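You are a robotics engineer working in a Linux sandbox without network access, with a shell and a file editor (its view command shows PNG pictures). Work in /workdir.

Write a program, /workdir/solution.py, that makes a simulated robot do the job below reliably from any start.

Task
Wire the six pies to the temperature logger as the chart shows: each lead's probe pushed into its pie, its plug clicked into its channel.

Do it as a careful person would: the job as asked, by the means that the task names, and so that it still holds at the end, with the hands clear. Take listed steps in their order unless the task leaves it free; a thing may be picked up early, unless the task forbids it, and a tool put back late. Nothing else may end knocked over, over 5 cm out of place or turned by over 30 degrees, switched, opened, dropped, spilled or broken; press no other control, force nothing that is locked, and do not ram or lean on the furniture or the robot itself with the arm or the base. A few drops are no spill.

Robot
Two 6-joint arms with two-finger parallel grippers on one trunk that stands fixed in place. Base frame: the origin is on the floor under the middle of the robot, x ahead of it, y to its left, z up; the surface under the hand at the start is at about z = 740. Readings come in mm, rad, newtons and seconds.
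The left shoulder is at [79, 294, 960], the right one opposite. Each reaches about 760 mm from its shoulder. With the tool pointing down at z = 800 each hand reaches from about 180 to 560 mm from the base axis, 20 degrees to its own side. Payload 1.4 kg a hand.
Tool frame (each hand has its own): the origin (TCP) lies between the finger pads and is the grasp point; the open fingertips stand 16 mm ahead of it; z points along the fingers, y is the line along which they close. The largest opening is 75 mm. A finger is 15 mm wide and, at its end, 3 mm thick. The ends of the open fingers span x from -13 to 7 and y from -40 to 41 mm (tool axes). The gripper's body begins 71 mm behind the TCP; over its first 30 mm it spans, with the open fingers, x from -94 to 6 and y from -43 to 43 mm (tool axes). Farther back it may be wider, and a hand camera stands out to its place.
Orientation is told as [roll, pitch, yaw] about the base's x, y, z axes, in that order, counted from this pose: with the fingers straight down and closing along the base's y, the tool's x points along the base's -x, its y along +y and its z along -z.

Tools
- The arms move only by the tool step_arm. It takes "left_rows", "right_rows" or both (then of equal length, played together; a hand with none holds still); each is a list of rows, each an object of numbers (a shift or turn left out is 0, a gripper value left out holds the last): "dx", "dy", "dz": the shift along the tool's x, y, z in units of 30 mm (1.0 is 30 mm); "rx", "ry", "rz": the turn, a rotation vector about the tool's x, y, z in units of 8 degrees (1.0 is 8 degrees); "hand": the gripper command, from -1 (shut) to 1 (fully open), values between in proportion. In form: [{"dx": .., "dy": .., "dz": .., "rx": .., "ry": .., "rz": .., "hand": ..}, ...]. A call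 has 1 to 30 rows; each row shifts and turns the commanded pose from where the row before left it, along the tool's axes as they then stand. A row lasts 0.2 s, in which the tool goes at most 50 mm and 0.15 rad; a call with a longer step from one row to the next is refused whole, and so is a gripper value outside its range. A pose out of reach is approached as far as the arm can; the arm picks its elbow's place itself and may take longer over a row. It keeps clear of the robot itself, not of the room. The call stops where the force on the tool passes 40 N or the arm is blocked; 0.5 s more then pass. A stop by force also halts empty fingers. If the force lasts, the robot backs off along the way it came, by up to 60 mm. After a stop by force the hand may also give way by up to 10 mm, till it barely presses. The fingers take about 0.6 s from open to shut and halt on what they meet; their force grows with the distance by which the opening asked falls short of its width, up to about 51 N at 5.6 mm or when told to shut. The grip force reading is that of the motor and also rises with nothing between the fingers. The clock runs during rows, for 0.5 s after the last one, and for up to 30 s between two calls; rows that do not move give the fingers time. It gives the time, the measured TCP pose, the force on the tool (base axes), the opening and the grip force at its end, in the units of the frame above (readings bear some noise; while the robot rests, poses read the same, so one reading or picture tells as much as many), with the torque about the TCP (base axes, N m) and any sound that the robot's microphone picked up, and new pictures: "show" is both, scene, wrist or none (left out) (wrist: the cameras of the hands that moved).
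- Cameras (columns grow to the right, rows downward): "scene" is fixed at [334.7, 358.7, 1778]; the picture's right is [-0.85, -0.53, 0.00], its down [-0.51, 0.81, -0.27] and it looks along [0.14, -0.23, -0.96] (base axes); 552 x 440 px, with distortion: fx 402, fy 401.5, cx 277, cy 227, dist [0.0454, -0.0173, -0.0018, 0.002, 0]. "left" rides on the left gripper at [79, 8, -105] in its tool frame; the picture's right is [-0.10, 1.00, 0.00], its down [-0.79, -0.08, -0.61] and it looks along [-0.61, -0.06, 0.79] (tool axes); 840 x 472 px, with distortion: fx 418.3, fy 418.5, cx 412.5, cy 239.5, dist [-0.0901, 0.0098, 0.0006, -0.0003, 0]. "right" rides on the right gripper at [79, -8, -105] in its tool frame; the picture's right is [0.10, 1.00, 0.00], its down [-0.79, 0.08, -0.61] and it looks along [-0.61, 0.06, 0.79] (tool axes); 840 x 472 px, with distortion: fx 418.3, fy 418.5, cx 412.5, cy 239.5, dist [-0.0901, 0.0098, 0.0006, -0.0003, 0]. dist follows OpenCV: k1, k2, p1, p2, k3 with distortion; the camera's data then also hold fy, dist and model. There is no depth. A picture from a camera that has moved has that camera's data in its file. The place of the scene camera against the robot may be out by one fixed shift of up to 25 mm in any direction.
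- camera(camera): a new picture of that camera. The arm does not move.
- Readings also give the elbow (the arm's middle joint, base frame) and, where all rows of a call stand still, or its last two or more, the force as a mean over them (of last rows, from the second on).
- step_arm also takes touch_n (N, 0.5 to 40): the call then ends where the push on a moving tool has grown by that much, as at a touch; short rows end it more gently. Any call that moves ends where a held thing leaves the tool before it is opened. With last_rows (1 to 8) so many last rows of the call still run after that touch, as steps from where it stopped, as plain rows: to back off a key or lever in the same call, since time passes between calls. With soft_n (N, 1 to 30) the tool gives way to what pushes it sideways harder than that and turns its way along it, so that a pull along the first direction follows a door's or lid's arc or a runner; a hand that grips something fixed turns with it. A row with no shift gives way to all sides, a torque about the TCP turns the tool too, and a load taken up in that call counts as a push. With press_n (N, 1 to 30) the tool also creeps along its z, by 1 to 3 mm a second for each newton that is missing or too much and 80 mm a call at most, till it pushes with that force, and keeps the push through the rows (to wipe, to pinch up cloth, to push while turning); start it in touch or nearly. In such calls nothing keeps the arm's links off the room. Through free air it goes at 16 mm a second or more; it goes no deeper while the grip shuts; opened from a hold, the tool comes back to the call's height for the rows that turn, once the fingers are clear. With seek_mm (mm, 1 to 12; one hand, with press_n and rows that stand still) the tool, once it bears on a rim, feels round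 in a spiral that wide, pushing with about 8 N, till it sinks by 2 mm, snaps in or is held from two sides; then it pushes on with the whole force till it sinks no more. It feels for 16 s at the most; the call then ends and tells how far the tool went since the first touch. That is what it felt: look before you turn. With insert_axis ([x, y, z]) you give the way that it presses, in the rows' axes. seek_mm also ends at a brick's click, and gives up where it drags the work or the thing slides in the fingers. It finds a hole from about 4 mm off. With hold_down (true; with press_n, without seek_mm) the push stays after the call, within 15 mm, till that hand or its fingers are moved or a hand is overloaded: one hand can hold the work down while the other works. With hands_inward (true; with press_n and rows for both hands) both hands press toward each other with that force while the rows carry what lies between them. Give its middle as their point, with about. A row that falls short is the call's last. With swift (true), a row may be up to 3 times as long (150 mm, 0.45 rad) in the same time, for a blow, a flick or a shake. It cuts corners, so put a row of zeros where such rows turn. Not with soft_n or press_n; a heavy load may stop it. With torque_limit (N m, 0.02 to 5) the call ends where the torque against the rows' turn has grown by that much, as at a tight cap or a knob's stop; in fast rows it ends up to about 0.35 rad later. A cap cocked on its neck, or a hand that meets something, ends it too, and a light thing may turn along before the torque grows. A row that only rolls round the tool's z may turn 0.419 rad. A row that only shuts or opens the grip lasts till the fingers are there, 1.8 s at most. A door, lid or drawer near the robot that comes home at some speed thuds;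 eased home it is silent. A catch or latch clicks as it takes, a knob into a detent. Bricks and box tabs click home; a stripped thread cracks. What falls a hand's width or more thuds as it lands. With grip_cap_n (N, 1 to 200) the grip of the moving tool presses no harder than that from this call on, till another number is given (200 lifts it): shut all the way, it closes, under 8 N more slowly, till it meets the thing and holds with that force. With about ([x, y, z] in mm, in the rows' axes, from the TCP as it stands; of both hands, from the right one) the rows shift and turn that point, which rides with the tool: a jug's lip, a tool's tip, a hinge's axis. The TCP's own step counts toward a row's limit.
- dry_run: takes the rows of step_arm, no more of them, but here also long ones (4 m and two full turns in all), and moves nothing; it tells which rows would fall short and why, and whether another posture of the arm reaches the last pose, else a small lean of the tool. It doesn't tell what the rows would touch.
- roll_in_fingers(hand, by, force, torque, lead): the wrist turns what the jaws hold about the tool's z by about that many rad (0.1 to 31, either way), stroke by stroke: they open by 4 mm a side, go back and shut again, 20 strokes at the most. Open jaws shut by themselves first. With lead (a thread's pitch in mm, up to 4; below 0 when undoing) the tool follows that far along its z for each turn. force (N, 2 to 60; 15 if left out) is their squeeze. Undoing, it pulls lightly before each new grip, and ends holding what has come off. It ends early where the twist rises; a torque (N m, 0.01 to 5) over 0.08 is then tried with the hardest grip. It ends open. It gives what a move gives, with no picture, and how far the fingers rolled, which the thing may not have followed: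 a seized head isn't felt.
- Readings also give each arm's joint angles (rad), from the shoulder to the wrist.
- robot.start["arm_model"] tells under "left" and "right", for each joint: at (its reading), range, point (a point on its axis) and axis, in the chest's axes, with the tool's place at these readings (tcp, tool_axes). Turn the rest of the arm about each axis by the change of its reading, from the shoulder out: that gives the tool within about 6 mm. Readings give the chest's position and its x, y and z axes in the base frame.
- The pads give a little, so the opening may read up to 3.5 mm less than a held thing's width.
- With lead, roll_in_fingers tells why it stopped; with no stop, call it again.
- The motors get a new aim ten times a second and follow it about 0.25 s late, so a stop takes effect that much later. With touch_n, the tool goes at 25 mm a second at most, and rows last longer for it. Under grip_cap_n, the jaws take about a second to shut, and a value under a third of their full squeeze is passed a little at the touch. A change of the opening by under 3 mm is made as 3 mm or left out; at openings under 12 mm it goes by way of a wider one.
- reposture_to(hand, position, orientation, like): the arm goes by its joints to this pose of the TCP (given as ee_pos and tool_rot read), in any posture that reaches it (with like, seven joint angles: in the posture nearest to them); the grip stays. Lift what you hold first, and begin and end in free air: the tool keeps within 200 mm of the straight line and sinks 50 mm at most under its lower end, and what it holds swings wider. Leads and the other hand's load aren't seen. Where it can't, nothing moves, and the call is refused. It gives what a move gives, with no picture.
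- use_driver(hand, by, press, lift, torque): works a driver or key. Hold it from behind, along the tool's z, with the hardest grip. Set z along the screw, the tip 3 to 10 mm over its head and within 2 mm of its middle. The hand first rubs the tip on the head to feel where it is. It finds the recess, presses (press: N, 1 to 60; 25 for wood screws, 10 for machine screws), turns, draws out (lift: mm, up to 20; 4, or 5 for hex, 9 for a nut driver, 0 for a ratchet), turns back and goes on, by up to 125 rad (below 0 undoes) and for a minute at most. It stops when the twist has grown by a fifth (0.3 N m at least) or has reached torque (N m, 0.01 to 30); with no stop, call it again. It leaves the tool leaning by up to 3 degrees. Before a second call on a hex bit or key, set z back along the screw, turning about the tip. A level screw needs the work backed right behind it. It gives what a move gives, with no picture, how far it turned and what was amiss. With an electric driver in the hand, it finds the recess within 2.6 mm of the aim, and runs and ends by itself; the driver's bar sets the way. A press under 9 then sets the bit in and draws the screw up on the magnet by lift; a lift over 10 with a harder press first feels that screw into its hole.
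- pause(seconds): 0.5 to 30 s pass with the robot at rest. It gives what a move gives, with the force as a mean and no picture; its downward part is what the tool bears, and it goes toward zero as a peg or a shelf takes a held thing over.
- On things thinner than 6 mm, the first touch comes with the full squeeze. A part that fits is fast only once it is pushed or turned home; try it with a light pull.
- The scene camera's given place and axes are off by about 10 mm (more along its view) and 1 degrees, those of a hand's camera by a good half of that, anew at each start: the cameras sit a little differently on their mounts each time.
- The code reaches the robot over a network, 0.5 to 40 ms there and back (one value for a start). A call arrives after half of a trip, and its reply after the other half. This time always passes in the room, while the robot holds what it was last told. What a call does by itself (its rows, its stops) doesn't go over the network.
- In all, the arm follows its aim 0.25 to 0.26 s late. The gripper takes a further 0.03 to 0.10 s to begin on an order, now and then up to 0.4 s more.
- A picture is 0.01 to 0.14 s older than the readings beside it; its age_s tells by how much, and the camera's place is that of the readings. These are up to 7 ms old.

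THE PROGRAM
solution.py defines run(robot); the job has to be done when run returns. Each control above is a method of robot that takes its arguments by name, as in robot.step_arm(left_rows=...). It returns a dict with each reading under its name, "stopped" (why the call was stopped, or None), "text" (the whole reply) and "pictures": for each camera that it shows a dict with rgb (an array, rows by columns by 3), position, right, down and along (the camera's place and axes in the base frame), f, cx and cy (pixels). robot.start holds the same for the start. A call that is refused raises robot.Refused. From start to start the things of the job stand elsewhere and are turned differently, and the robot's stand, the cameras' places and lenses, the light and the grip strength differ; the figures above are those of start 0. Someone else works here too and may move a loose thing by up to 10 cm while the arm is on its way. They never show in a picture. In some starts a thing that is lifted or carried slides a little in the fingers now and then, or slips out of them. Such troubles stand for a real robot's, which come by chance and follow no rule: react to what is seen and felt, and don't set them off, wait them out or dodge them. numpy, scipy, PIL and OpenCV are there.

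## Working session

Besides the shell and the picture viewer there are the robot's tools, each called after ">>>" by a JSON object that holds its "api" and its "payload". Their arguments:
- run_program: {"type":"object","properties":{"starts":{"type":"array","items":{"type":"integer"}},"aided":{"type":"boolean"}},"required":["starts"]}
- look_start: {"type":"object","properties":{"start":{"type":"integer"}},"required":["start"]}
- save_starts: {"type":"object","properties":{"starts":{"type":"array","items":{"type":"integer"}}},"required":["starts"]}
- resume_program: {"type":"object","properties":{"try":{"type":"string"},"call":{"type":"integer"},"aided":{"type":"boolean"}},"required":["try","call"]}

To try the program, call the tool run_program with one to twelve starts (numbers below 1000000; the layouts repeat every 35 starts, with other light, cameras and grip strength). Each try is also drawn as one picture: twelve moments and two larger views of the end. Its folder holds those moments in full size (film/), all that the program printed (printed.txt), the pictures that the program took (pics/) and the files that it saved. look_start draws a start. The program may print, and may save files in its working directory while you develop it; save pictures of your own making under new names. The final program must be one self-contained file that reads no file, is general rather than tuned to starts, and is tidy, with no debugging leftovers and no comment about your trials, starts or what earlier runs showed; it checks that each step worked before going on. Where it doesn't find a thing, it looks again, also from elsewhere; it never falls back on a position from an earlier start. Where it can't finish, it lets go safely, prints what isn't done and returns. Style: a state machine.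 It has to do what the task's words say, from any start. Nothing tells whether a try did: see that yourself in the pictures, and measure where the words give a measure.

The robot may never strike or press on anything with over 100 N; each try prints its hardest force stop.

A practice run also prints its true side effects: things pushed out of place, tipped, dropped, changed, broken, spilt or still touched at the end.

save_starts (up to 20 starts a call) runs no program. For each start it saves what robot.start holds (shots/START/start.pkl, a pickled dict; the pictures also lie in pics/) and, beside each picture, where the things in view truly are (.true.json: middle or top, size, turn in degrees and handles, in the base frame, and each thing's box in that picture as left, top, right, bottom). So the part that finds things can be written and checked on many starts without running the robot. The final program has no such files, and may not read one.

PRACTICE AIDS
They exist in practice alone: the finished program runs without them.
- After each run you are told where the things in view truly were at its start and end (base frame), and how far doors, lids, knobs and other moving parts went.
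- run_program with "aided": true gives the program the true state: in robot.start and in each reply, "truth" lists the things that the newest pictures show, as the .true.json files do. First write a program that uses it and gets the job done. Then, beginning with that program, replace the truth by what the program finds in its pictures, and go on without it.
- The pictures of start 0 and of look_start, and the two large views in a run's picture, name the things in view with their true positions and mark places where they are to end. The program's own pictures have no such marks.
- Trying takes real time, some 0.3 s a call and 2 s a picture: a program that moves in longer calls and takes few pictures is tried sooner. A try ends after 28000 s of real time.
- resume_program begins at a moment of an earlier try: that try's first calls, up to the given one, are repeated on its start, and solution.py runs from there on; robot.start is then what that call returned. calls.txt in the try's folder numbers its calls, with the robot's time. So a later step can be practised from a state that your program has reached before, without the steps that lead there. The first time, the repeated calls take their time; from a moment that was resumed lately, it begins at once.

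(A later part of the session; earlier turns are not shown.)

```bash
cd /workdir; grep -v "nudge\|underneath\|holes\|watch\|aim" runs/045_start483/log.txt | cut -c1-150 | head -70
```

```text
[758 677] STATE blue_plug_seek cpu1
[760 679] ends blue
[762 680] ends blue
[764 682] ends blue
[766 683] ends blue | plug [413.5 174.  755.6] 121 q0.45 s0.59 l0.15 f0.91 True
[768 689] ends blue | plug [373.2 199.3 749. ] -84 q0.53 s0.63 l0.18 f0.64 False
[770 692] ends blue | plug [312.4 202.9 746.9] 5 q0.81 s1.14 l0.74 f1.00 True
[772 697] ends blue | plug [308.1 212.4 753.8] 2 q0.44 s0.58 l0.31 f0.58 False
[774 700] ends blue
[776 702] ends blue
[778 704] ends blue
[780 709] ends blue
[782 711] ends blue
[784 714] ends blue
[786 716] ends blue
[786 716] TROUBLE the blue plug is not found
[786 716] STATE blue_plug_recover cpu18 [327.0, 192.0, 746.0] 90
[788 718] STATE blue_plug_retreat cpu18
[794 724] match tin [-1.5  1.5  0. ] 0.71 here 0.71
[796 726] match logger [0. 0. 0.] 0.56 here 0.56
[797 728] empty set()
[797 728] STATE choose cpu18 [327.0, 192.0, 746.0] 90
[797 728] STATE blue_plug_seek cpu18
[799 729] ends blue
[801 730] ends blue
[803 732] ends blue
[805 733] ends blue | plug [413.4 172.7 755.8] 121 q0.44 s0.56 l0.01 f0.82 False
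[807 738] ends blue
[809 742] ends blue | plug [312.5 203.3 746.7] 4 q0.81 s1.15 l0.75 f1.00 True
[811 746] ends blue
[813 749] ends blue
[815 751] ends blue
[817 754] ends blue
[819 758] ends blue
[821 760] ends blue
[823 764] ends blue
[825 766] ends blue
[825 766] grasp plan [0. 0.] gap -15 room 0.33 cost 101
[825 766] STATE blue_plug_make_room cpu35
[829 771] push aside 0.0 -0.7 of 36 [ -1.3 -13.3   0.3] [ 0.3  0.7 -0.1]
[831 772] push aside 1.5 0.8 of 36 [ -1.3 -14.8   0. ] [-0.1  4.6  1.2]
[833 774] push aside 3.0 4.5 of 36 [ -1.6 -18.5  -0.1] [0.2 7.3 1.5]
[835 775] push aside 4.5 14.5 of 36 [ -2.1 -28.6   0.4] [-1.7  4.7 -1.4]
[837 776] push aside 6.0 23.7 of 36 [ -1.5 -37.7   1. ] [-1.3  5.9 -1.3]
[839 777] push aside 7.5 32.2 of 36 [ -0.7 -46.2   1.8] [-0.1  4.8 -1.9]
[840 778] STATE blue_plug_retreat cpu35
[846 787] match tin [1.4 6.  0. ] 0.71 here 0.64
[848 788] match logger [ 1.6 -1.3  0. ] 0.56 here 0.56
[849 791] empty set()
[849 791] STATE choose cpu36 [327.0, 192.0, 746.0] 90
[849 791] STATE blue_plug_seek cpu36
[851 791] ends blue
[853 793] ends blue
[855 794] ends blue | plug [314.2 203.2 745.9] 1 q0.75 s1.03 l0.38 f1.00 True
[857 796] ends blue | plug [312.8 201.8 745.9] 1 q0.80 s1.04 l0.46 f1.00 True
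[857 796] STATE blue_plug_approach cpu37 [327.0, 192.0, 746.0] 90
[857 796] grasp plan [ 0. 21.] gap 1 room 0.32 cost 42
[860 797] level q0.81 pitched 18 q0.48
[860 797] refit [-0.1  1.2  0. ] 0.8 q0.81 seen1.00
[860 797] STATE blue_plug_pick cpu37
[860 797] landing [7.5 7.5] [4.5 4.5]
[862 798] level q0.40 pitched 17 q0.47
[862 798] refit [ 1.  -1.9  0. ] 6.6 q0.40 seen1.00
[866 802] refit [-1.7 -3.5 -0.9] 0.0 q0.84 seen0.95
[866 802] at table [ 2.9 -0.5  3.9] table 739.1 lifted 0.0
[869 804] refit [-1.6  1.2  0.8] -1.3 q0.77 seen0.96
[869 804] at table [ 4.  -0.7  3.8] table 739.9 lifted 0.0
[872 806] refit [-0.4  1.2 -0.5] -2.8 q0.82 seen0.96
[872 806] at table [ 4.5 -0.8  3.9] table 739.4 lifted 0.0
[873 808] gripped 10.3
```

```bash
cd /workdir; ls; wc -l dev/p*.py; cat solution.py; cat tmp/stub_full.py; cat dev/build.py; df -h /workdir | tail -1
```

```text
dev
keep
o.png
old
old2
old3
old4
old5
old6
old7
old8
old9
pics
runs
shots
solution.py
start0
tmp
   326 dev/p1_geom.py
   383 dev/p2_arm.py
   301 dev/p3_ends.py
   286 dev/p4_survey.py
   286 dev/p5_pick.py
   151 dev/p6_pivot.py
   288 dev/p7_insert.py
   241 dev/p8_job.py
    12 dev/pic.py
    13 dev/plot.py
  2287 total
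import sys,os,glob,re; sys.path.insert(0,'/workdir/dev')
from core import *
import harness as H
RUN,TAG='040','*_seek'
H.STOP=lambda job: job.state in ('hover',) or sum(t.failures for t in job.tasks)>=F0+2
def run(robot):
    global F0
    st=re.search(r'start(\d+)',os.getcwd())[1]
    best=min(glob.glob(f'/workdir/runs/{RUN}_start{st}/ck/{TAG}.pkl'),key=lambda f:abs(H.pickle.load(open(f,'rb')).rig.robot.t-robot.start['t']))
    job=H.load(best.split('runs/')[1],robot); F0=sum(t.failures for t in job.tasks)
    for top in job.rig.tops: top.pushed=getattr(top,'pushed',0.)
    job.run()
import sys; sys.path.insert(0,'/workdir/dev')
from core import *
import harness as H
H.STOP=lambda job: job.state=='choose' and (sum(t.failures for t in job.tasks)>=4 or H.ROBOT.t>1080)
import glob,sys
src=''.join(open(f).read() for f in sorted(glob.glob('/workdir/dev/p[0-9]*.py')))
open('/workdir/dev/core.py','w').write(src)
clean=''.join(l for l in src.splitlines(True) if not l.rstrip().endswith('# dev'))
open('/workdir/dev/clean.py','w').write(clean)
compile(clean,'clean','exec')
if 'final' in sys.argv: open('/workdir/solution.py','w').write(clean)
/dev/vda        252G   21G   61G  26% /
```

```bash
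cd /workdir; cat dev/p8_job.py
```

```text
# ---------------------------------------------------------------- the job

# The chart: each lead's colour, its pie and its channel.
CHART = {"blue": ("A", 5), "black": ("B", 2), "purple": ("C", 6), "red": ("D", 3), "green": ("E", 1), "white": ("F", 4)}
# The leads that are laid out on either side, from the tin outward. In this order none is drawn across another's ends.
LEADS = {"right": ("black", "white", "purple"), "left": ("green", "blue", "red")}
MIDDLE_SOCKETS = (8, 9)          # among the holes: channels 3 and 4


class Task:
    """One end to be put into its hole."""

    def __init__(self, arm, colour, kind):
        self.arm, self.colour, self.kind = arm, colour, kind
        pie, channel = CHART[colour]
        self.hole = "ABCDEF".index(pie) if kind == "probe" else 5 + channel
        self.partner = None                  # the lead's other end
        self.done = False
        self.failures = 0

    def __str__(self):
        return "the %s %s" % (self.colour, self.kind)


class Job:
    """The state machine. Each state is a method that returns the name of the next one."""

    TRIES = 4
    AFTER_TROUBLE = {"survey": "survey", "plan": "choose", "take_hooked": "lay_down", "unhook": "lay_down",
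                     "lay_down": "release", "regrip": "retreat", "release": "retreat", "recover": "retreat",
                     "retreat": "choose", "inspect": "finish", "finish": None}

    def __init__(self, robot):
        self.rig = Rig(robot)
        self.tasks = []
        self.state = "survey"
        self.surveys = 0
        self.task = self.arm = self.end = self.held = self.landing = self.hole = self.obstacle = None
        self.hooked = None                   # a task whose lead is caught under the logger
        self.stances = []                    # those tried with the end that is held

    def run(self):
        while self.state:
            H.state(self)  # dev
            try:
                self.state = getattr(self, self.state)()
            except (Trouble, self.rig.robot.Refused) as trouble:
                print("%s: %s" % (self.state, trouble))
                H.log("TROUBLE", trouble)  # dev
                self.state = self.AFTER_TROUBLE.get(self.state, "recover")

    def survey(self):
        rig, self.surveys = self.rig, self.surveys + 1
        if self.surveys > 2:
            return "finish"
        survey(rig)
        across = np.r_[PIE_GRID[:, 1], SOCKET_ROW[:, 1]]
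        for colour in LEADS["right"] + LEADS["left"]:
            arm = rig.left if colour in LEADS["left"] else rig.right
            probe, plug = Task(arm, colour, "probe"), Task(arm, colour, "plug")
            probe.partner, plug.partner = plug, probe
            # The end whose hole is nearer to the lead's side goes first: it drags the other end least.
            self.tasks += sorted((probe, plug), key=lambda task: -arm.side * across[task.hole])
        return "plan"

    def find(self, task):
        """Look for a task's end on the table, first where its lead is laid out."""
        arm, last = task.arm, task.partner.hole in self.rig.standing
        out = min(230 + 75 * LEADS[arm.name].index(task.colour), 280 if last else 400)
        hint = np.array([380, self.rig.tin[1] + arm.side * out, AXIS_Z])
        return seek(self.rig, arm, task.colour, (task.kind,) if last else (task.kind, task.partner.kind), hint)

    def plan(self):
        """See whether the logger stands on the left lead that lies next to it."""
        task = next(task for task in self.tasks if task.arm is self.rig.left)
        self.arm = task.arm
        self.hooked = task if self.find(task).hooked else None
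        return "choose"

    def choose(self):
        waiting = [task for task in self.tasks if task.hole not in self.rig.standing and task.failures < self.TRIES]
        if not waiting:
            return "inspect"
        self.task = min(waiting, key=lambda task: task.failures // 2)
        if self.arm not in (None, self.task.arm):
            go_home(self.rig, self.arm)
        self.arm, self.held, self.stances, self.rig.snapped = self.task.arm, None, [], False
        return "seek"

    def seek(self):
        self.end = self.find(self.task)
        self.obstacle = in_the_way(self.rig, self.arm, self.end)
        return "make_room" if self.obstacle else "approach"

    def make_room(self):
        push_aside(self.arm, self.obstacle, self.end)
        return "retreat"

    def approach(self):
        self.end, *self.landing = approach(self.rig, self.arm, self.task.colour, self.end)
        return "pick"

    def pick(self):
        self.held = pick(self.arm, self.task.colour, self.end, *self.landing)
        return "lift"

    def lift(self):
        self.held = lift(self.arm, self.task.colour, self.held)
        if self.held.grip[0] < -5 - 2 * self.task.failures:
            raise Trouble("%s sits too near the edge of the pads" % self.task)
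        return "swing"

    def swing(self):
        rig, arm, task = self.rig, self.arm, self.task
        swings = plan_swing(rig, arm, self.held, task.hole)
        tether = rig.holes[task.partner.hole] + 42 * UP if task.partner.hole in rig.standing else None
        meet(rig, arm, self.held, tether)
        self.held = pivot(rig, arm, task.colour, self.held, *swings)
        part(rig, arm)
        self.held = in_hand(arm.look(), task.colour, self.held, (6, 3, 1, 0, 1), (4, 2.5, 2, .7, 2), trust=.5)
        return "hover"

    def hover(self):
        self.hole, stance = hover(self.rig, self.arm, self.held, self.task.hole, self.stances)
        self.stances.append(stance)
        return "enter"

    def enter(self):
        task, self.rig.snapped = self.task, False
        self.held, entered = enter(self.rig, self.arm, task.colour, self.held, task.hole, self.hole, self.stances[-1])
        if not entered and len(self.stances) == 3:
            raise Trouble("%s does not find its hole" % task)
        return "push" if entered else "hover"

    def push(self):
        for _ in range(3):
            if push_home(self.rig, self.arm, self.held):
                return "take_hooked" if self.hooked and self.task.hole in MIDDLE_SOCKETS else "release"
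            if not holding(self.arm):
                raise Trouble("%s has left the fingers" % self.task)
            loosen(self.arm)                 # this lets the end line up with its hole
            self.arm.stay(opening=0, grip_cap_n=FULL_GRIP)
        raise Trouble("%s does not snap in" % self.task)

    def take_hooked(self):
        """While one hand keeps hold of a plug in the logger, the other takes an end of the lead that is caught."""
        rig, task = self.rig, self.hooked
        if task.arm is self.arm:
            return "release"
        self.end, *landing = approach(rig, task.arm, task.colour, self.find(task))
        pick(task.arm, task.colour, self.end, *landing)
        return "unhook"

    def unhook(self):
        flat = self.arm.read_pose
        H.draw(self.arm.look(), [], "flat", sc=1)  # dev
        try:
            tip_logger(self.rig, self.arm, self.held, flat, range(3, 27))
            H.draw(self.arm.look(), [], "tipped", sc=1)  # dev
            if not tow(self.hooked.arm, unit(self.end.axis * [1, 1, 0])):
                raise Trouble("the %s lead does not come out from under the logger" % self.hooked.colour)
        finally:
            H.draw(self.hooked.arm.look(), [], "towed", sc=1)  # dev
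            tip_logger(self.rig, self.arm, self.held, flat, (10, 8, 6, 4, 2, 0, 0))
        return "lay_down"

    def lay_down(self):
        arm, self.hooked = self.hooked.arm, None
        arm.relax()
        if holding(arm):
            lower_to_table(arm, *arm.pose, (12, 18, 24, 30))
            arm.relax()
            arm.stay(2, opening=RELEASE_OPENING)
        rise(arm, OVER_ENDS)
        go_home(self.rig, arm)
        return "release"

    def regrip(self):
        task = self.task
        withdraw(self.arm)
        self.held = take_again(self.rig, self.arm, task.colour, self.held, task.hole)
        return "push"

    def release(self):
        self.task.done, self.held = self.rig.snapped, None
        self.rig.standing.add(self.task.hole)
        withdraw(self.arm)
        rise(self.arm, OVER_LEADS)
        H.draw(self.arm.look(), [], "left", sc=1)  # dev
        return "choose"

    def recover(self):
        """Lay down what the hand holds, or leave it where it is if it is fast in its hole."""
        rig, arm, task = self.rig, self.arm, self.task
        task.failures += 1
        H.draw(arm.look(), [], "trouble", sc=1)  # dev
        arm.relax()
        if abs(rig.other(arm).pose[0][1] - home_pose(rig.other(arm))[0][1]) > 40:
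            part(rig, arm)
        if self.held is None or not holding(arm):
            return "regrip" if self.stances and task.failures < self.TRIES else "retreat"
        arm.stay(opening=0, grip_cap_n=FULL_GRIP)
        entered = norm(self.held.carried(*arm.pose).along(PIN_LENGTH[task.kind] / 2) - rig.holes[task.hole]) < 18
        if entered and (rig.snapped or not draw_out(arm)):
            arm.relax()
            return "release"
        rise(arm, OVER_ENDS)
        set_down(rig, arm, self.held, self.end.grip)
        return "retreat"

    def retreat(self):
        """Take both hands home, open, and see whether tin and logger are still in their places."""
        rig, arm = self.rig, self.arm
        arm.relax()
        arm.stay(2, opening=max(arm.width, RELEASE_OPENING))
        rise(arm, OVER_LEADS)
        go_home(rig)
        look_over(rig)
        return "choose"

    def inspect(self):
        """See that no end has come out again."""
        go_home(self.rig)
        empty = look_over(self.rig)
        self.rig.standing -= empty
        for task in self.tasks:
            if task.hole in empty:
                task.done, task.failures = False, task.failures + 1
        return "choose" if empty else "finish"

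    def finish(self):
        left = [str(task) for task in self.tasks if not task.done] if self.tasks else ["all of the wiring"]
        print("not done: " + ", ".join(left) if left else "all six pies are wired")
        go_home(self.rig)


def run(robot):
    robot = H.wrap(robot)  # dev
    Job(robot).run()
```

```bash
cd /workdir; cat dev/p5_pick.py
```

```text
# ---------------------------------------------------------------- finding and picking up an end

GRIP = np.array([0, 0, 16 - BODY_RADIUS])        # where the axis of a held end passes between the pads
LIGHT_GRIP, FULL_GRIP = 3, 200
RELEASE_OPENING = 22
MOST_PUSHED = 36                                 # how far the tin or the logger may be slid to make room
SEEMS_FARTHER = 2.0                              # by how much blur makes a held end look too far from the camera


def holding(arm):
    return 8.5 < arm.width < 13.5


def hand_points(width):
    """Points all over a gripper and its camera, in the tool frame."""
    parts = hand_parts(width) + [box_corners((58, -25, -130), (100, 25, -90))]
    share = np.linspace(0, .5, 4)[:, None, None, None]
    points = np.vstack([(share * part[:, None] + (1 - share) * part[None]).reshape(-1, 3) for part in parts])
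    return points[np.unique(np.round(points / 4), axis=0, return_index=True)[1]]


def hand_clearance(rig, p, R, opening):
    return rig.clearance(p[..., None, :] + hand_points(opening) @ inverse(R)).min(-1)


def runs_underneath(rig, sight, end):
    """Whether the lead is seen to run straight from this end to the logger, on a course that goes well under it."""
    pose, low, high = rig.boxes()[2]
    back = BODY_LENGTH[end.kind] + np.arange(0, 190, 10)
    strand = (end.along(-back) - np.r_[pose[:2], 0]) @ about_z(pose[2])
    distance = box_distance(strand[:, :2], low[:2], high[:2])
    edge = back[np.argmax(distance < 12)]
    lead = sight.band(end, sight.own, -edge, 30 - edge, np.arange(-5, 6))
    H.log("underneath", round(-distance.min()), len(lead) and lead.max(1).mean())  # dev
    return end.sure and distance.min() < -8 and len(lead) > 0 and lead.max(1).mean() > .7


def ends_in_view(rig, arm, colour, kinds, middle, half, thorough):
    """The ends in a patch; if thorough, also those that hang in a lead or lie hard by the tin or the logger."""
    furniture = [placed(box_corners(low, high), pose, 0) for pose, low, high in rig.boxes()]
    if thorough:
        tops = [corners[1::2] for corners in furniture[:3]]
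        furniture[:3] = [.85 * top + .15 * top.mean(0) for top in tops]
    standing = [box_corners(hole - 12, hole + [12, 12, 55]) for hole in rig.holes[list(rig.standing)]]
    view = arm.look()
    sight = Sight(view, colour, furniture + standing + own_hand(view))
    ends = lying_ends(sight, kinds, middle, half, thorough)
    hooked = len(ends) > 1 and any(runs_underneath(rig, sight, end) for end in ends[:2])
    for end in ends:
        end.hooked = hooked
    H.log("ends", colour, *[f"| {e.kind} {e.middle} {heading(-e.axis):.0f} q{e.quality:.2f} s{e.score:.2f} l{e.lead:.2f} f{e.filled:.2f} {e.sure}" for e in ends])  # dev
    H.draw(view, ends, "ends", sc=1)  # dev
    return ends


def close_viewpoint(rig, arm, end):
    """A pose from which an end is seen well, and is hidden neither by the tin's rim nor by the robot's frame."""
    yaw = np.clip((heading(end.axis) + 90) % 180 - 90, -60, 60)
    tilt = np.interp(end.middle[0], (250, 310), (-12, 0))
    outward = np.interp(min(top.distance(end.middle) for top in rig.tops), (0, 30), (30, 0))
    return viewpoint(arm, end.middle, 280, yaw, tilt, 8, outward * np.cos(np.radians(yaw)) ** 2)


def seek(rig, arm, colour, kinds, hint):
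    """Look the table over, beginning at hint, for an end of the first of the kinds that still lie on it."""
    places = [np.array([x, rig.tin[1] + arm.side * y, AXIS_Z]) for x, y in
              ((370, 220), (380, 340), (490, 270), (270, 280), (470, 420), (300, 420), (250, 180), (540, 180))]
    places.sort(key=lambda place: norm(place - hint) + 1e3 * (norm(place - hint) < 60))
    doubtful = []
    for count, place in enumerate([hint] + places[:2] + [hint] + places):
        arm.move(viewpoint(arm, place, 330, 0, np.interp(place[0], (270, 330), (-12, 0)), ahead=3), opening=FULL_OPENING)
        ends = ends_in_view(rig, arm, colour, kinds, place, (200, 250), count > 2)
        for end in sorted(ends, key=lambda end: end.kind != kinds[0])[:2]:
            if end.kind == kinds[0] or not end.sure:
                arm.move(close_viewpoint(rig, arm, end))
                for close in ends_in_view(rig, arm, colour, kinds, end.middle, (75, 75), count > 2) or [end]:
                    if close.kind == kinds[0] and close.score > .7:
                        alike = [other for other in doubtful if norm(other.tip - close.tip) < 12]
                        if close.sure and close is not end or len(alike) > 1:
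                            return close
                        doubtful.append(close)
    if not doubtful:
        raise Trouble("the %s %s is not found" % (colour, kinds[0]))
    return max(doubtful, key=lambda end: end.score + end.lead)


def grasp_pose(end, tilt, roll, height=0.0, aside=0.0):
    R = rot(np.multiply.outer(np.radians(roll), end.axis)) @ leaning(heading(-end.axis), tilt)
    return end.grip + R @ ([0, aside, -height] - GRIP), R


def grasps(rig, arm, end):
    """Tilts and rolls with which the hand may take a lying end, the best first, and its gaps from tin and logger."""
    leans = np.array(list(itertools.product((0, 8, 16, 24, 32, -10), range(-28, 29, 7))), float)
    leans = leans[leans[:, 0] < angle_between(end.axis, UP) - 65]
    tilt, roll = leans.T
    room = np.minimum(*(arm.room(*grasp_pose(end, tilt, roll, height)) for height in (-8, 50)))
    gap = hand_clearance(rig, *grasp_pose(end, tilt, roll, -end.lifted), 22)
    cost = np.abs(roll) + .4 * np.abs(tilt) + 5 * np.maximum(0, 5 - gap) + 200 * np.maximum(0, .1 - room) + 1e3 * (room < .01)
    H.log("grasp plan", *[f"{leans[k]} gap {gap[k]:.0f} room {room[k]:.2f} cost {cost[k]:.0f}" for k in np.argsort(cost)[:1]])  # dev
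    return [(leans[k], gap[k]) for k in np.argsort(cost)[:12] if cost[k] < 115]


def in_the_way(rig, arm, end):
    """The tin or logger whose side leaves the hand too little room at an end, if it may be pushed away from it."""
    top = min(rig.tops, key=lambda top: top.distance(end.grip))
    beside = top.distance(end.grip) < 40 and arm.side * top.local(end.grip)[1] > 90
    if beside and arm.side * top.pushed > 12 - MOST_PUSHED and all(gap < -2 for _, gap in grasps(rig, arm, end)):
        return top
    return None


def push_aside(arm, top, end):
    """Slide the tin or the logger a little away from an end at its side, with the flank of the shut fingers."""
    distance = np.clip(35 - top.distance(end.grip), 20, MOST_PUSHED + min(arm.side * top.pushed, 0))
    forward, leftward, _ = about_z(top.pose[2]).T
    way, middle = -arm.side * leftward, np.mean(top.outline[:2])
    x = top.local(end.grip)[0] - middle
    edge = placed(np.array([middle + np.clip(x - 28 * np.sign(x), -25, 25), arm.side * top.outline[3], 0]), top.pose, TABLE_Z + 35)
    R = rot(-arm.side * np.radians(22) * forward) @ leaning(top.pose[2], 0)
    lowered = nearest_in_reach(arm, edge - 20 * way, R, (edge - 20 * way, R @ about_y(-35)))
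    arm.move(nearest_in_reach(arm, lowered[0] + 110 * UP - 35 * way, lowered[1], lowered), opening=0)
    arm.move(lowered, step=22)
    arm.settle(*lowered, tolerance=1.5)
    p, R = arm.read_pose
    pushed = lambda: (arm.read_pose[0] - p) @ way - 14
    for force in np.arange(0, 15, 1.5):
        arm.press((p + min(14 + 4 * force, 14 + distance) * way, R), [force * way] * 3)
        H.log("push aside", force, f"{pushed():.1f} of {distance:.0f}", arm.read_pose[0] - p, arm.force)  # dev
        if pushed() > distance - 4:
            break
    top.pushed -= arm.side * max(pushed(), 12)
    setattr(arm.rig, top.name, top.pose + max(pushed(), 0) * way)
    arm.press((p, R), np.zeros((2, 3)))


def refit(view, colour, end, spans, table=None):
    """A lying end as a new picture shows it, and that picture's Sight; table is its height, once it has been felt."""
    sight = Sight(view, colour, own_hand(view))
    lying = end.kind, view.on_plane(view.project(end.middle), (table or TABLE_Z) + BODY_RADIUS), heading(end.axis)
    place = level_end(*lying)
    found = sight.refine(place, sight.search(place, spans)[0], np.full(3, 9.0))
    was_pitched = end.axis[2] < 0
    if found.quality < .82 and (was_pitched or table is None):
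        place = pitched_end(*lying, view.pos, max(18, angle_between(end.axis, UP) - 90))
        pitched = sight.refine(place, sight.search(place, spans + (2,))[0], np.full(4, 9.0))
        H.log(f"level q{found.quality:.2f} pitched {-pitched.axis[2] * 57:.0f} q{pitched.quality:.2f}")  # dev
        if pitched.axis[2] < -.12 and pitched.quality > found.quality + (.03 if was_pitched else .08):
            found = pitched
    H.log("refit", found.middle - end.middle, f"{heading(-found.axis):.1f} q{found.quality:.2f} seen{found.seen:.2f}")  # dev
    H.draw(view, [found], "refit", 100)  # dev
    if found.quality < .25:
        raise Trouble("the %s %s has moved" % (colour, end.kind))
    return found, sight


def bare_beside(sight, end):
    """How far the table is bare on either side of the place where a lying end is gripped."""
    across, reaches = np.arange(7.5, 19), []
    for sign in (-1, 1):
        points = end.grip + np.arange(-5, 8)[:, None, None] * end.axis + sign * across[:, None] * np.cross(end.axis, UP)
        points[..., 2] = TABLE_Z + 3
        clutter = sight.view.sample(points, (1 - sight.bare) * sight.shown)[0].mean(0)
        reaches.append(across[np.argmax(np.r_[clutter[:-1] > .3, True])])
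    return np.array(reaches)


def in_hand(view, colour, held, spans, spread, trust=0.0, known=None, least=.2):
    """The held end, in the tool frame, as its hand's camera shows it with at least some quality.

    Its size tells its distance only roughly, so that gets the given trust. For the rest the end
    keeps its expected distance or, if a known direction is given, its expected place along that."""
    view = in_tool_frame(view)
    sight, place = Sight(view, colour, own_hand(view)), near_held(held)
    found = sight.refine(place, sight.search(place, spans)[0], np.array(spread))
    H.draw(view, [found], "hand", 100)  # dev
    if not holding(view) or found.quality < least:
        raise Trouble("the %s %s is not in the fingers" % (colour, held.kind))
    found.gain = found.quality - sight.quality(place(np.zeros((1, 5))))[0][0]
    ray = unit(found.tip - view.pos)
    known = ray if known is None else known
    farther = (found.grip - held.grip) @ known / (ray @ known)
    found.front = found.front - ray * ((1 - trust) * farther + trust * SEEMS_FARTHER)
    H.log("in hand", found.grip, f"swing {swing_of(found):.1f} skew {found.axis[1] * 57:.1f} farther {farther:.1f} q{found.quality:.2f} gain{found.gain:.2f} seen{found.seen:.2f} w{view.width} needle {sight.needle(found, 17, 30):.2f}")  # dev
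    return found


def in_hand_again(view, colour, held):
    """The held end as it was known, unless a new picture shows clearly that it has slipped."""
    found = in_hand(view, colour, held, (4, 2, 1, 0, 1), (4, 2.5, 2, .7, 2), least=-1)
    H.log("slipped" if found.gain > .08 + max(held.quality - found.quality, 0) else "as before", found.tip - held.tip)  # dev
    return found if found.gain > .08 + max(held.quality - found.quality, 0) else held


def lower_to_table(arm, p, R, depths):
    """Go down along the fingers past a pose until they bear on the table; its height by the arm's reckoning."""
    for depth in depths:
        if arm.nudge(p + depth * R[:, 2], R, free=depth < 0)["stopped"] or arm.force[2] > 22:
            raise Trouble("something is in the %s hand's way" % arm.name)
        if depth > 0 and arm.pose[0][2] - p[2] + depth > 2 and arm.force[2] > 1.5:
            break
    p, R = arm.pose
    return p[2] + np.min(np.vstack(hand_parts(arm.width)[:2]) @ R[2])


def approach(rig, arm, colour, end):
    """Bring the hand over a lying end; the end, the hand's lean, and how far the table is bare beside it."""
    reached = lambda lean: arm.reaches(*(grasp_pose(end, *lean, height) for height in (50, -12)))
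    lean = next((lean for lean, _ in grasps(rig, arm, end) if reached(lean)), None)
    if lean is None:
        raise Trouble("the %s %s lies where the hand cannot take it" % (colour, end.kind))
    p, R = grasp_pose(end, *lean, 50)
    above = np.r_[p[:2], max(p[2], arm.pose[0][2] - 25)]
    arm.move(*(nearest_in_reach(arm, point, R, (p, R)) for point in (above, p + 14 * end.axis)), opening=34)
    end, sight = refit(arm.look(), colour, end, (8, 8, 2))
    return end, lean, bare_beside(sight, end)


def pick(arm, colour, end, lean, bare):
    """Take a lying end by the rear of its body, just off the table; the end in the tool frame."""
    gaps = np.clip(bare - 5, 4.5, 11)
    gaps = np.maximum(gaps, np.minimum(bare - 5, 20 - gaps[::-1]))
    aside, slack = (gaps[1] - gaps[0]) / 2, np.clip(gaps.min() - 7, 1.5, 3)
    over = lambda height: grasp_pose(end, *lean, height, aside)
    H.log("landing", bare, gaps)  # dev
    arm.move(over(14), step=15, opening=max(gaps.sum(), 14))
    if arm.pose[0][2] > over(14)[0][2] + 12:
        raise Trouble("something is in the %s hand's way" % arm.name)
    end = refit(arm.look(), colour, end, (3, 3, 1))[0]
    arm.nudge(*over(9))
    depths = (-3, 3, 7, 11)
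    for again in (True, True, False):
        table = lower_to_table(arm, *over(-end.lifted), depths)
        end = refit(arm.look(), colour, end, (4, 4, 1), table)[0]
        p, R = arm.pose
        miss = (end.grip - p) @ R - GRIP + [0, aside, 0]
        H.log("at table", miss, f"table {table:.1f} lifted {end.lifted:.1f}")  # dev
        if not again or end.lifted > 3 or abs(miss[0]) < 1.5 and abs(miss[1]) < slack + 1:
            break
        arm.nudge(*over(2 + max(miss[2], 0)), free=False)
        depths = (3, 7)
    if end.lifted > 3:
        arm.settle(*over(0), tolerance=1.2, rounds=2)
    p, R = arm.pose
    arm.stay(opening=0, grip_cap_n=FULL_GRIP)
    H.log("gripped", arm.width)  # dev
    if not holding(arm):
        raise Trouble("the fingers did not close on the %s %s alone" % (colour, end.kind))
    axis = unit(end.axis @ R * [1, 0, 1])
    if arm.move(over(20), step=20, contact=True)["stopped"]:
        arm.move(over(20), step=20)
    return End(end.kind, (end.grip - p) @ R * [1, 0, 1] + GRIP_TO_FRONT[end.kind] * axis, axis)


def lift(arm, colour, held):
    """Raise the held end; the end in the tool frame, as the hand's camera then shows it."""
    p, R = arm.pose
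    arm.move(nearest_in_reach(arm, np.r_[p[:2], TABLE_Z + 106], R, home_pose(arm)), step=20)
    return in_hand(arm.look(), colour, held, (6, 0, 1, 0, 1), (9, 2, 2, .5, 2), known=unit(np.cross(held.axis, [0, 1, 0])))


def set_down(rig, arm, held, near):
    """Lay the held end on open table near a place, letting it swing level about its tip in a light grip."""
    spots = near * [1, 1, 0] + np.array([[x, arm.side * y, TABLE_Z] for x in range(-60, 121, 30) for y in range(-60, 121, 30)])
    cost = norm(spots - near) + 4 * np.maximum(75 - rig.clearance(spots), 0) + 4 * np.maximum(rig.tin[0] - 30 - spots[:, 0], 0)
    spot = spots[cost.argmin()]
    tilts = np.clip(swing_of(held) - 90, -15, 0) + np.arange(0, 41, 10)
    Rs = leaning(heading(spot - arm.base) / 2, tilts)
    k = np.argmax(np.minimum(arm.room(spot + 90 * UP, Rs), arm.room(spot, Rs)) > .04)
    R, level = Rs[k], swung(held, 90 + tilts[k])
    tip = spot + R @ (level.tip - level.grip)
    p = tip - R @ held.tip
    above = nearest_in_reach(arm, np.r_[p[:2], 900], R, home_pose(arm))
    arm.move(above, (np.r_[p[:2], max(p[2], TABLE_Z + 16) + 20], R))
    arm.stay(opening=0, grip_cap_n=LIGHT_GRIP)
    for share in np.linspace(0, 1, 6):
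        end = swung(held, swing_of(held) + share * (swing_of(level) - swing_of(held)))
        p = tip - R @ end.tip
        arm.nudge(np.r_[p[:2], max(p[2], TABLE_Z + 16)], R, free=False)
        if arm.force[2] > 9:
            break
    arm.relax()
    arm.stay(2, opening=RELEASE_OPENING)
    arm.move((arm.pose[0] + 30 * UP, R), above, step=25)
```

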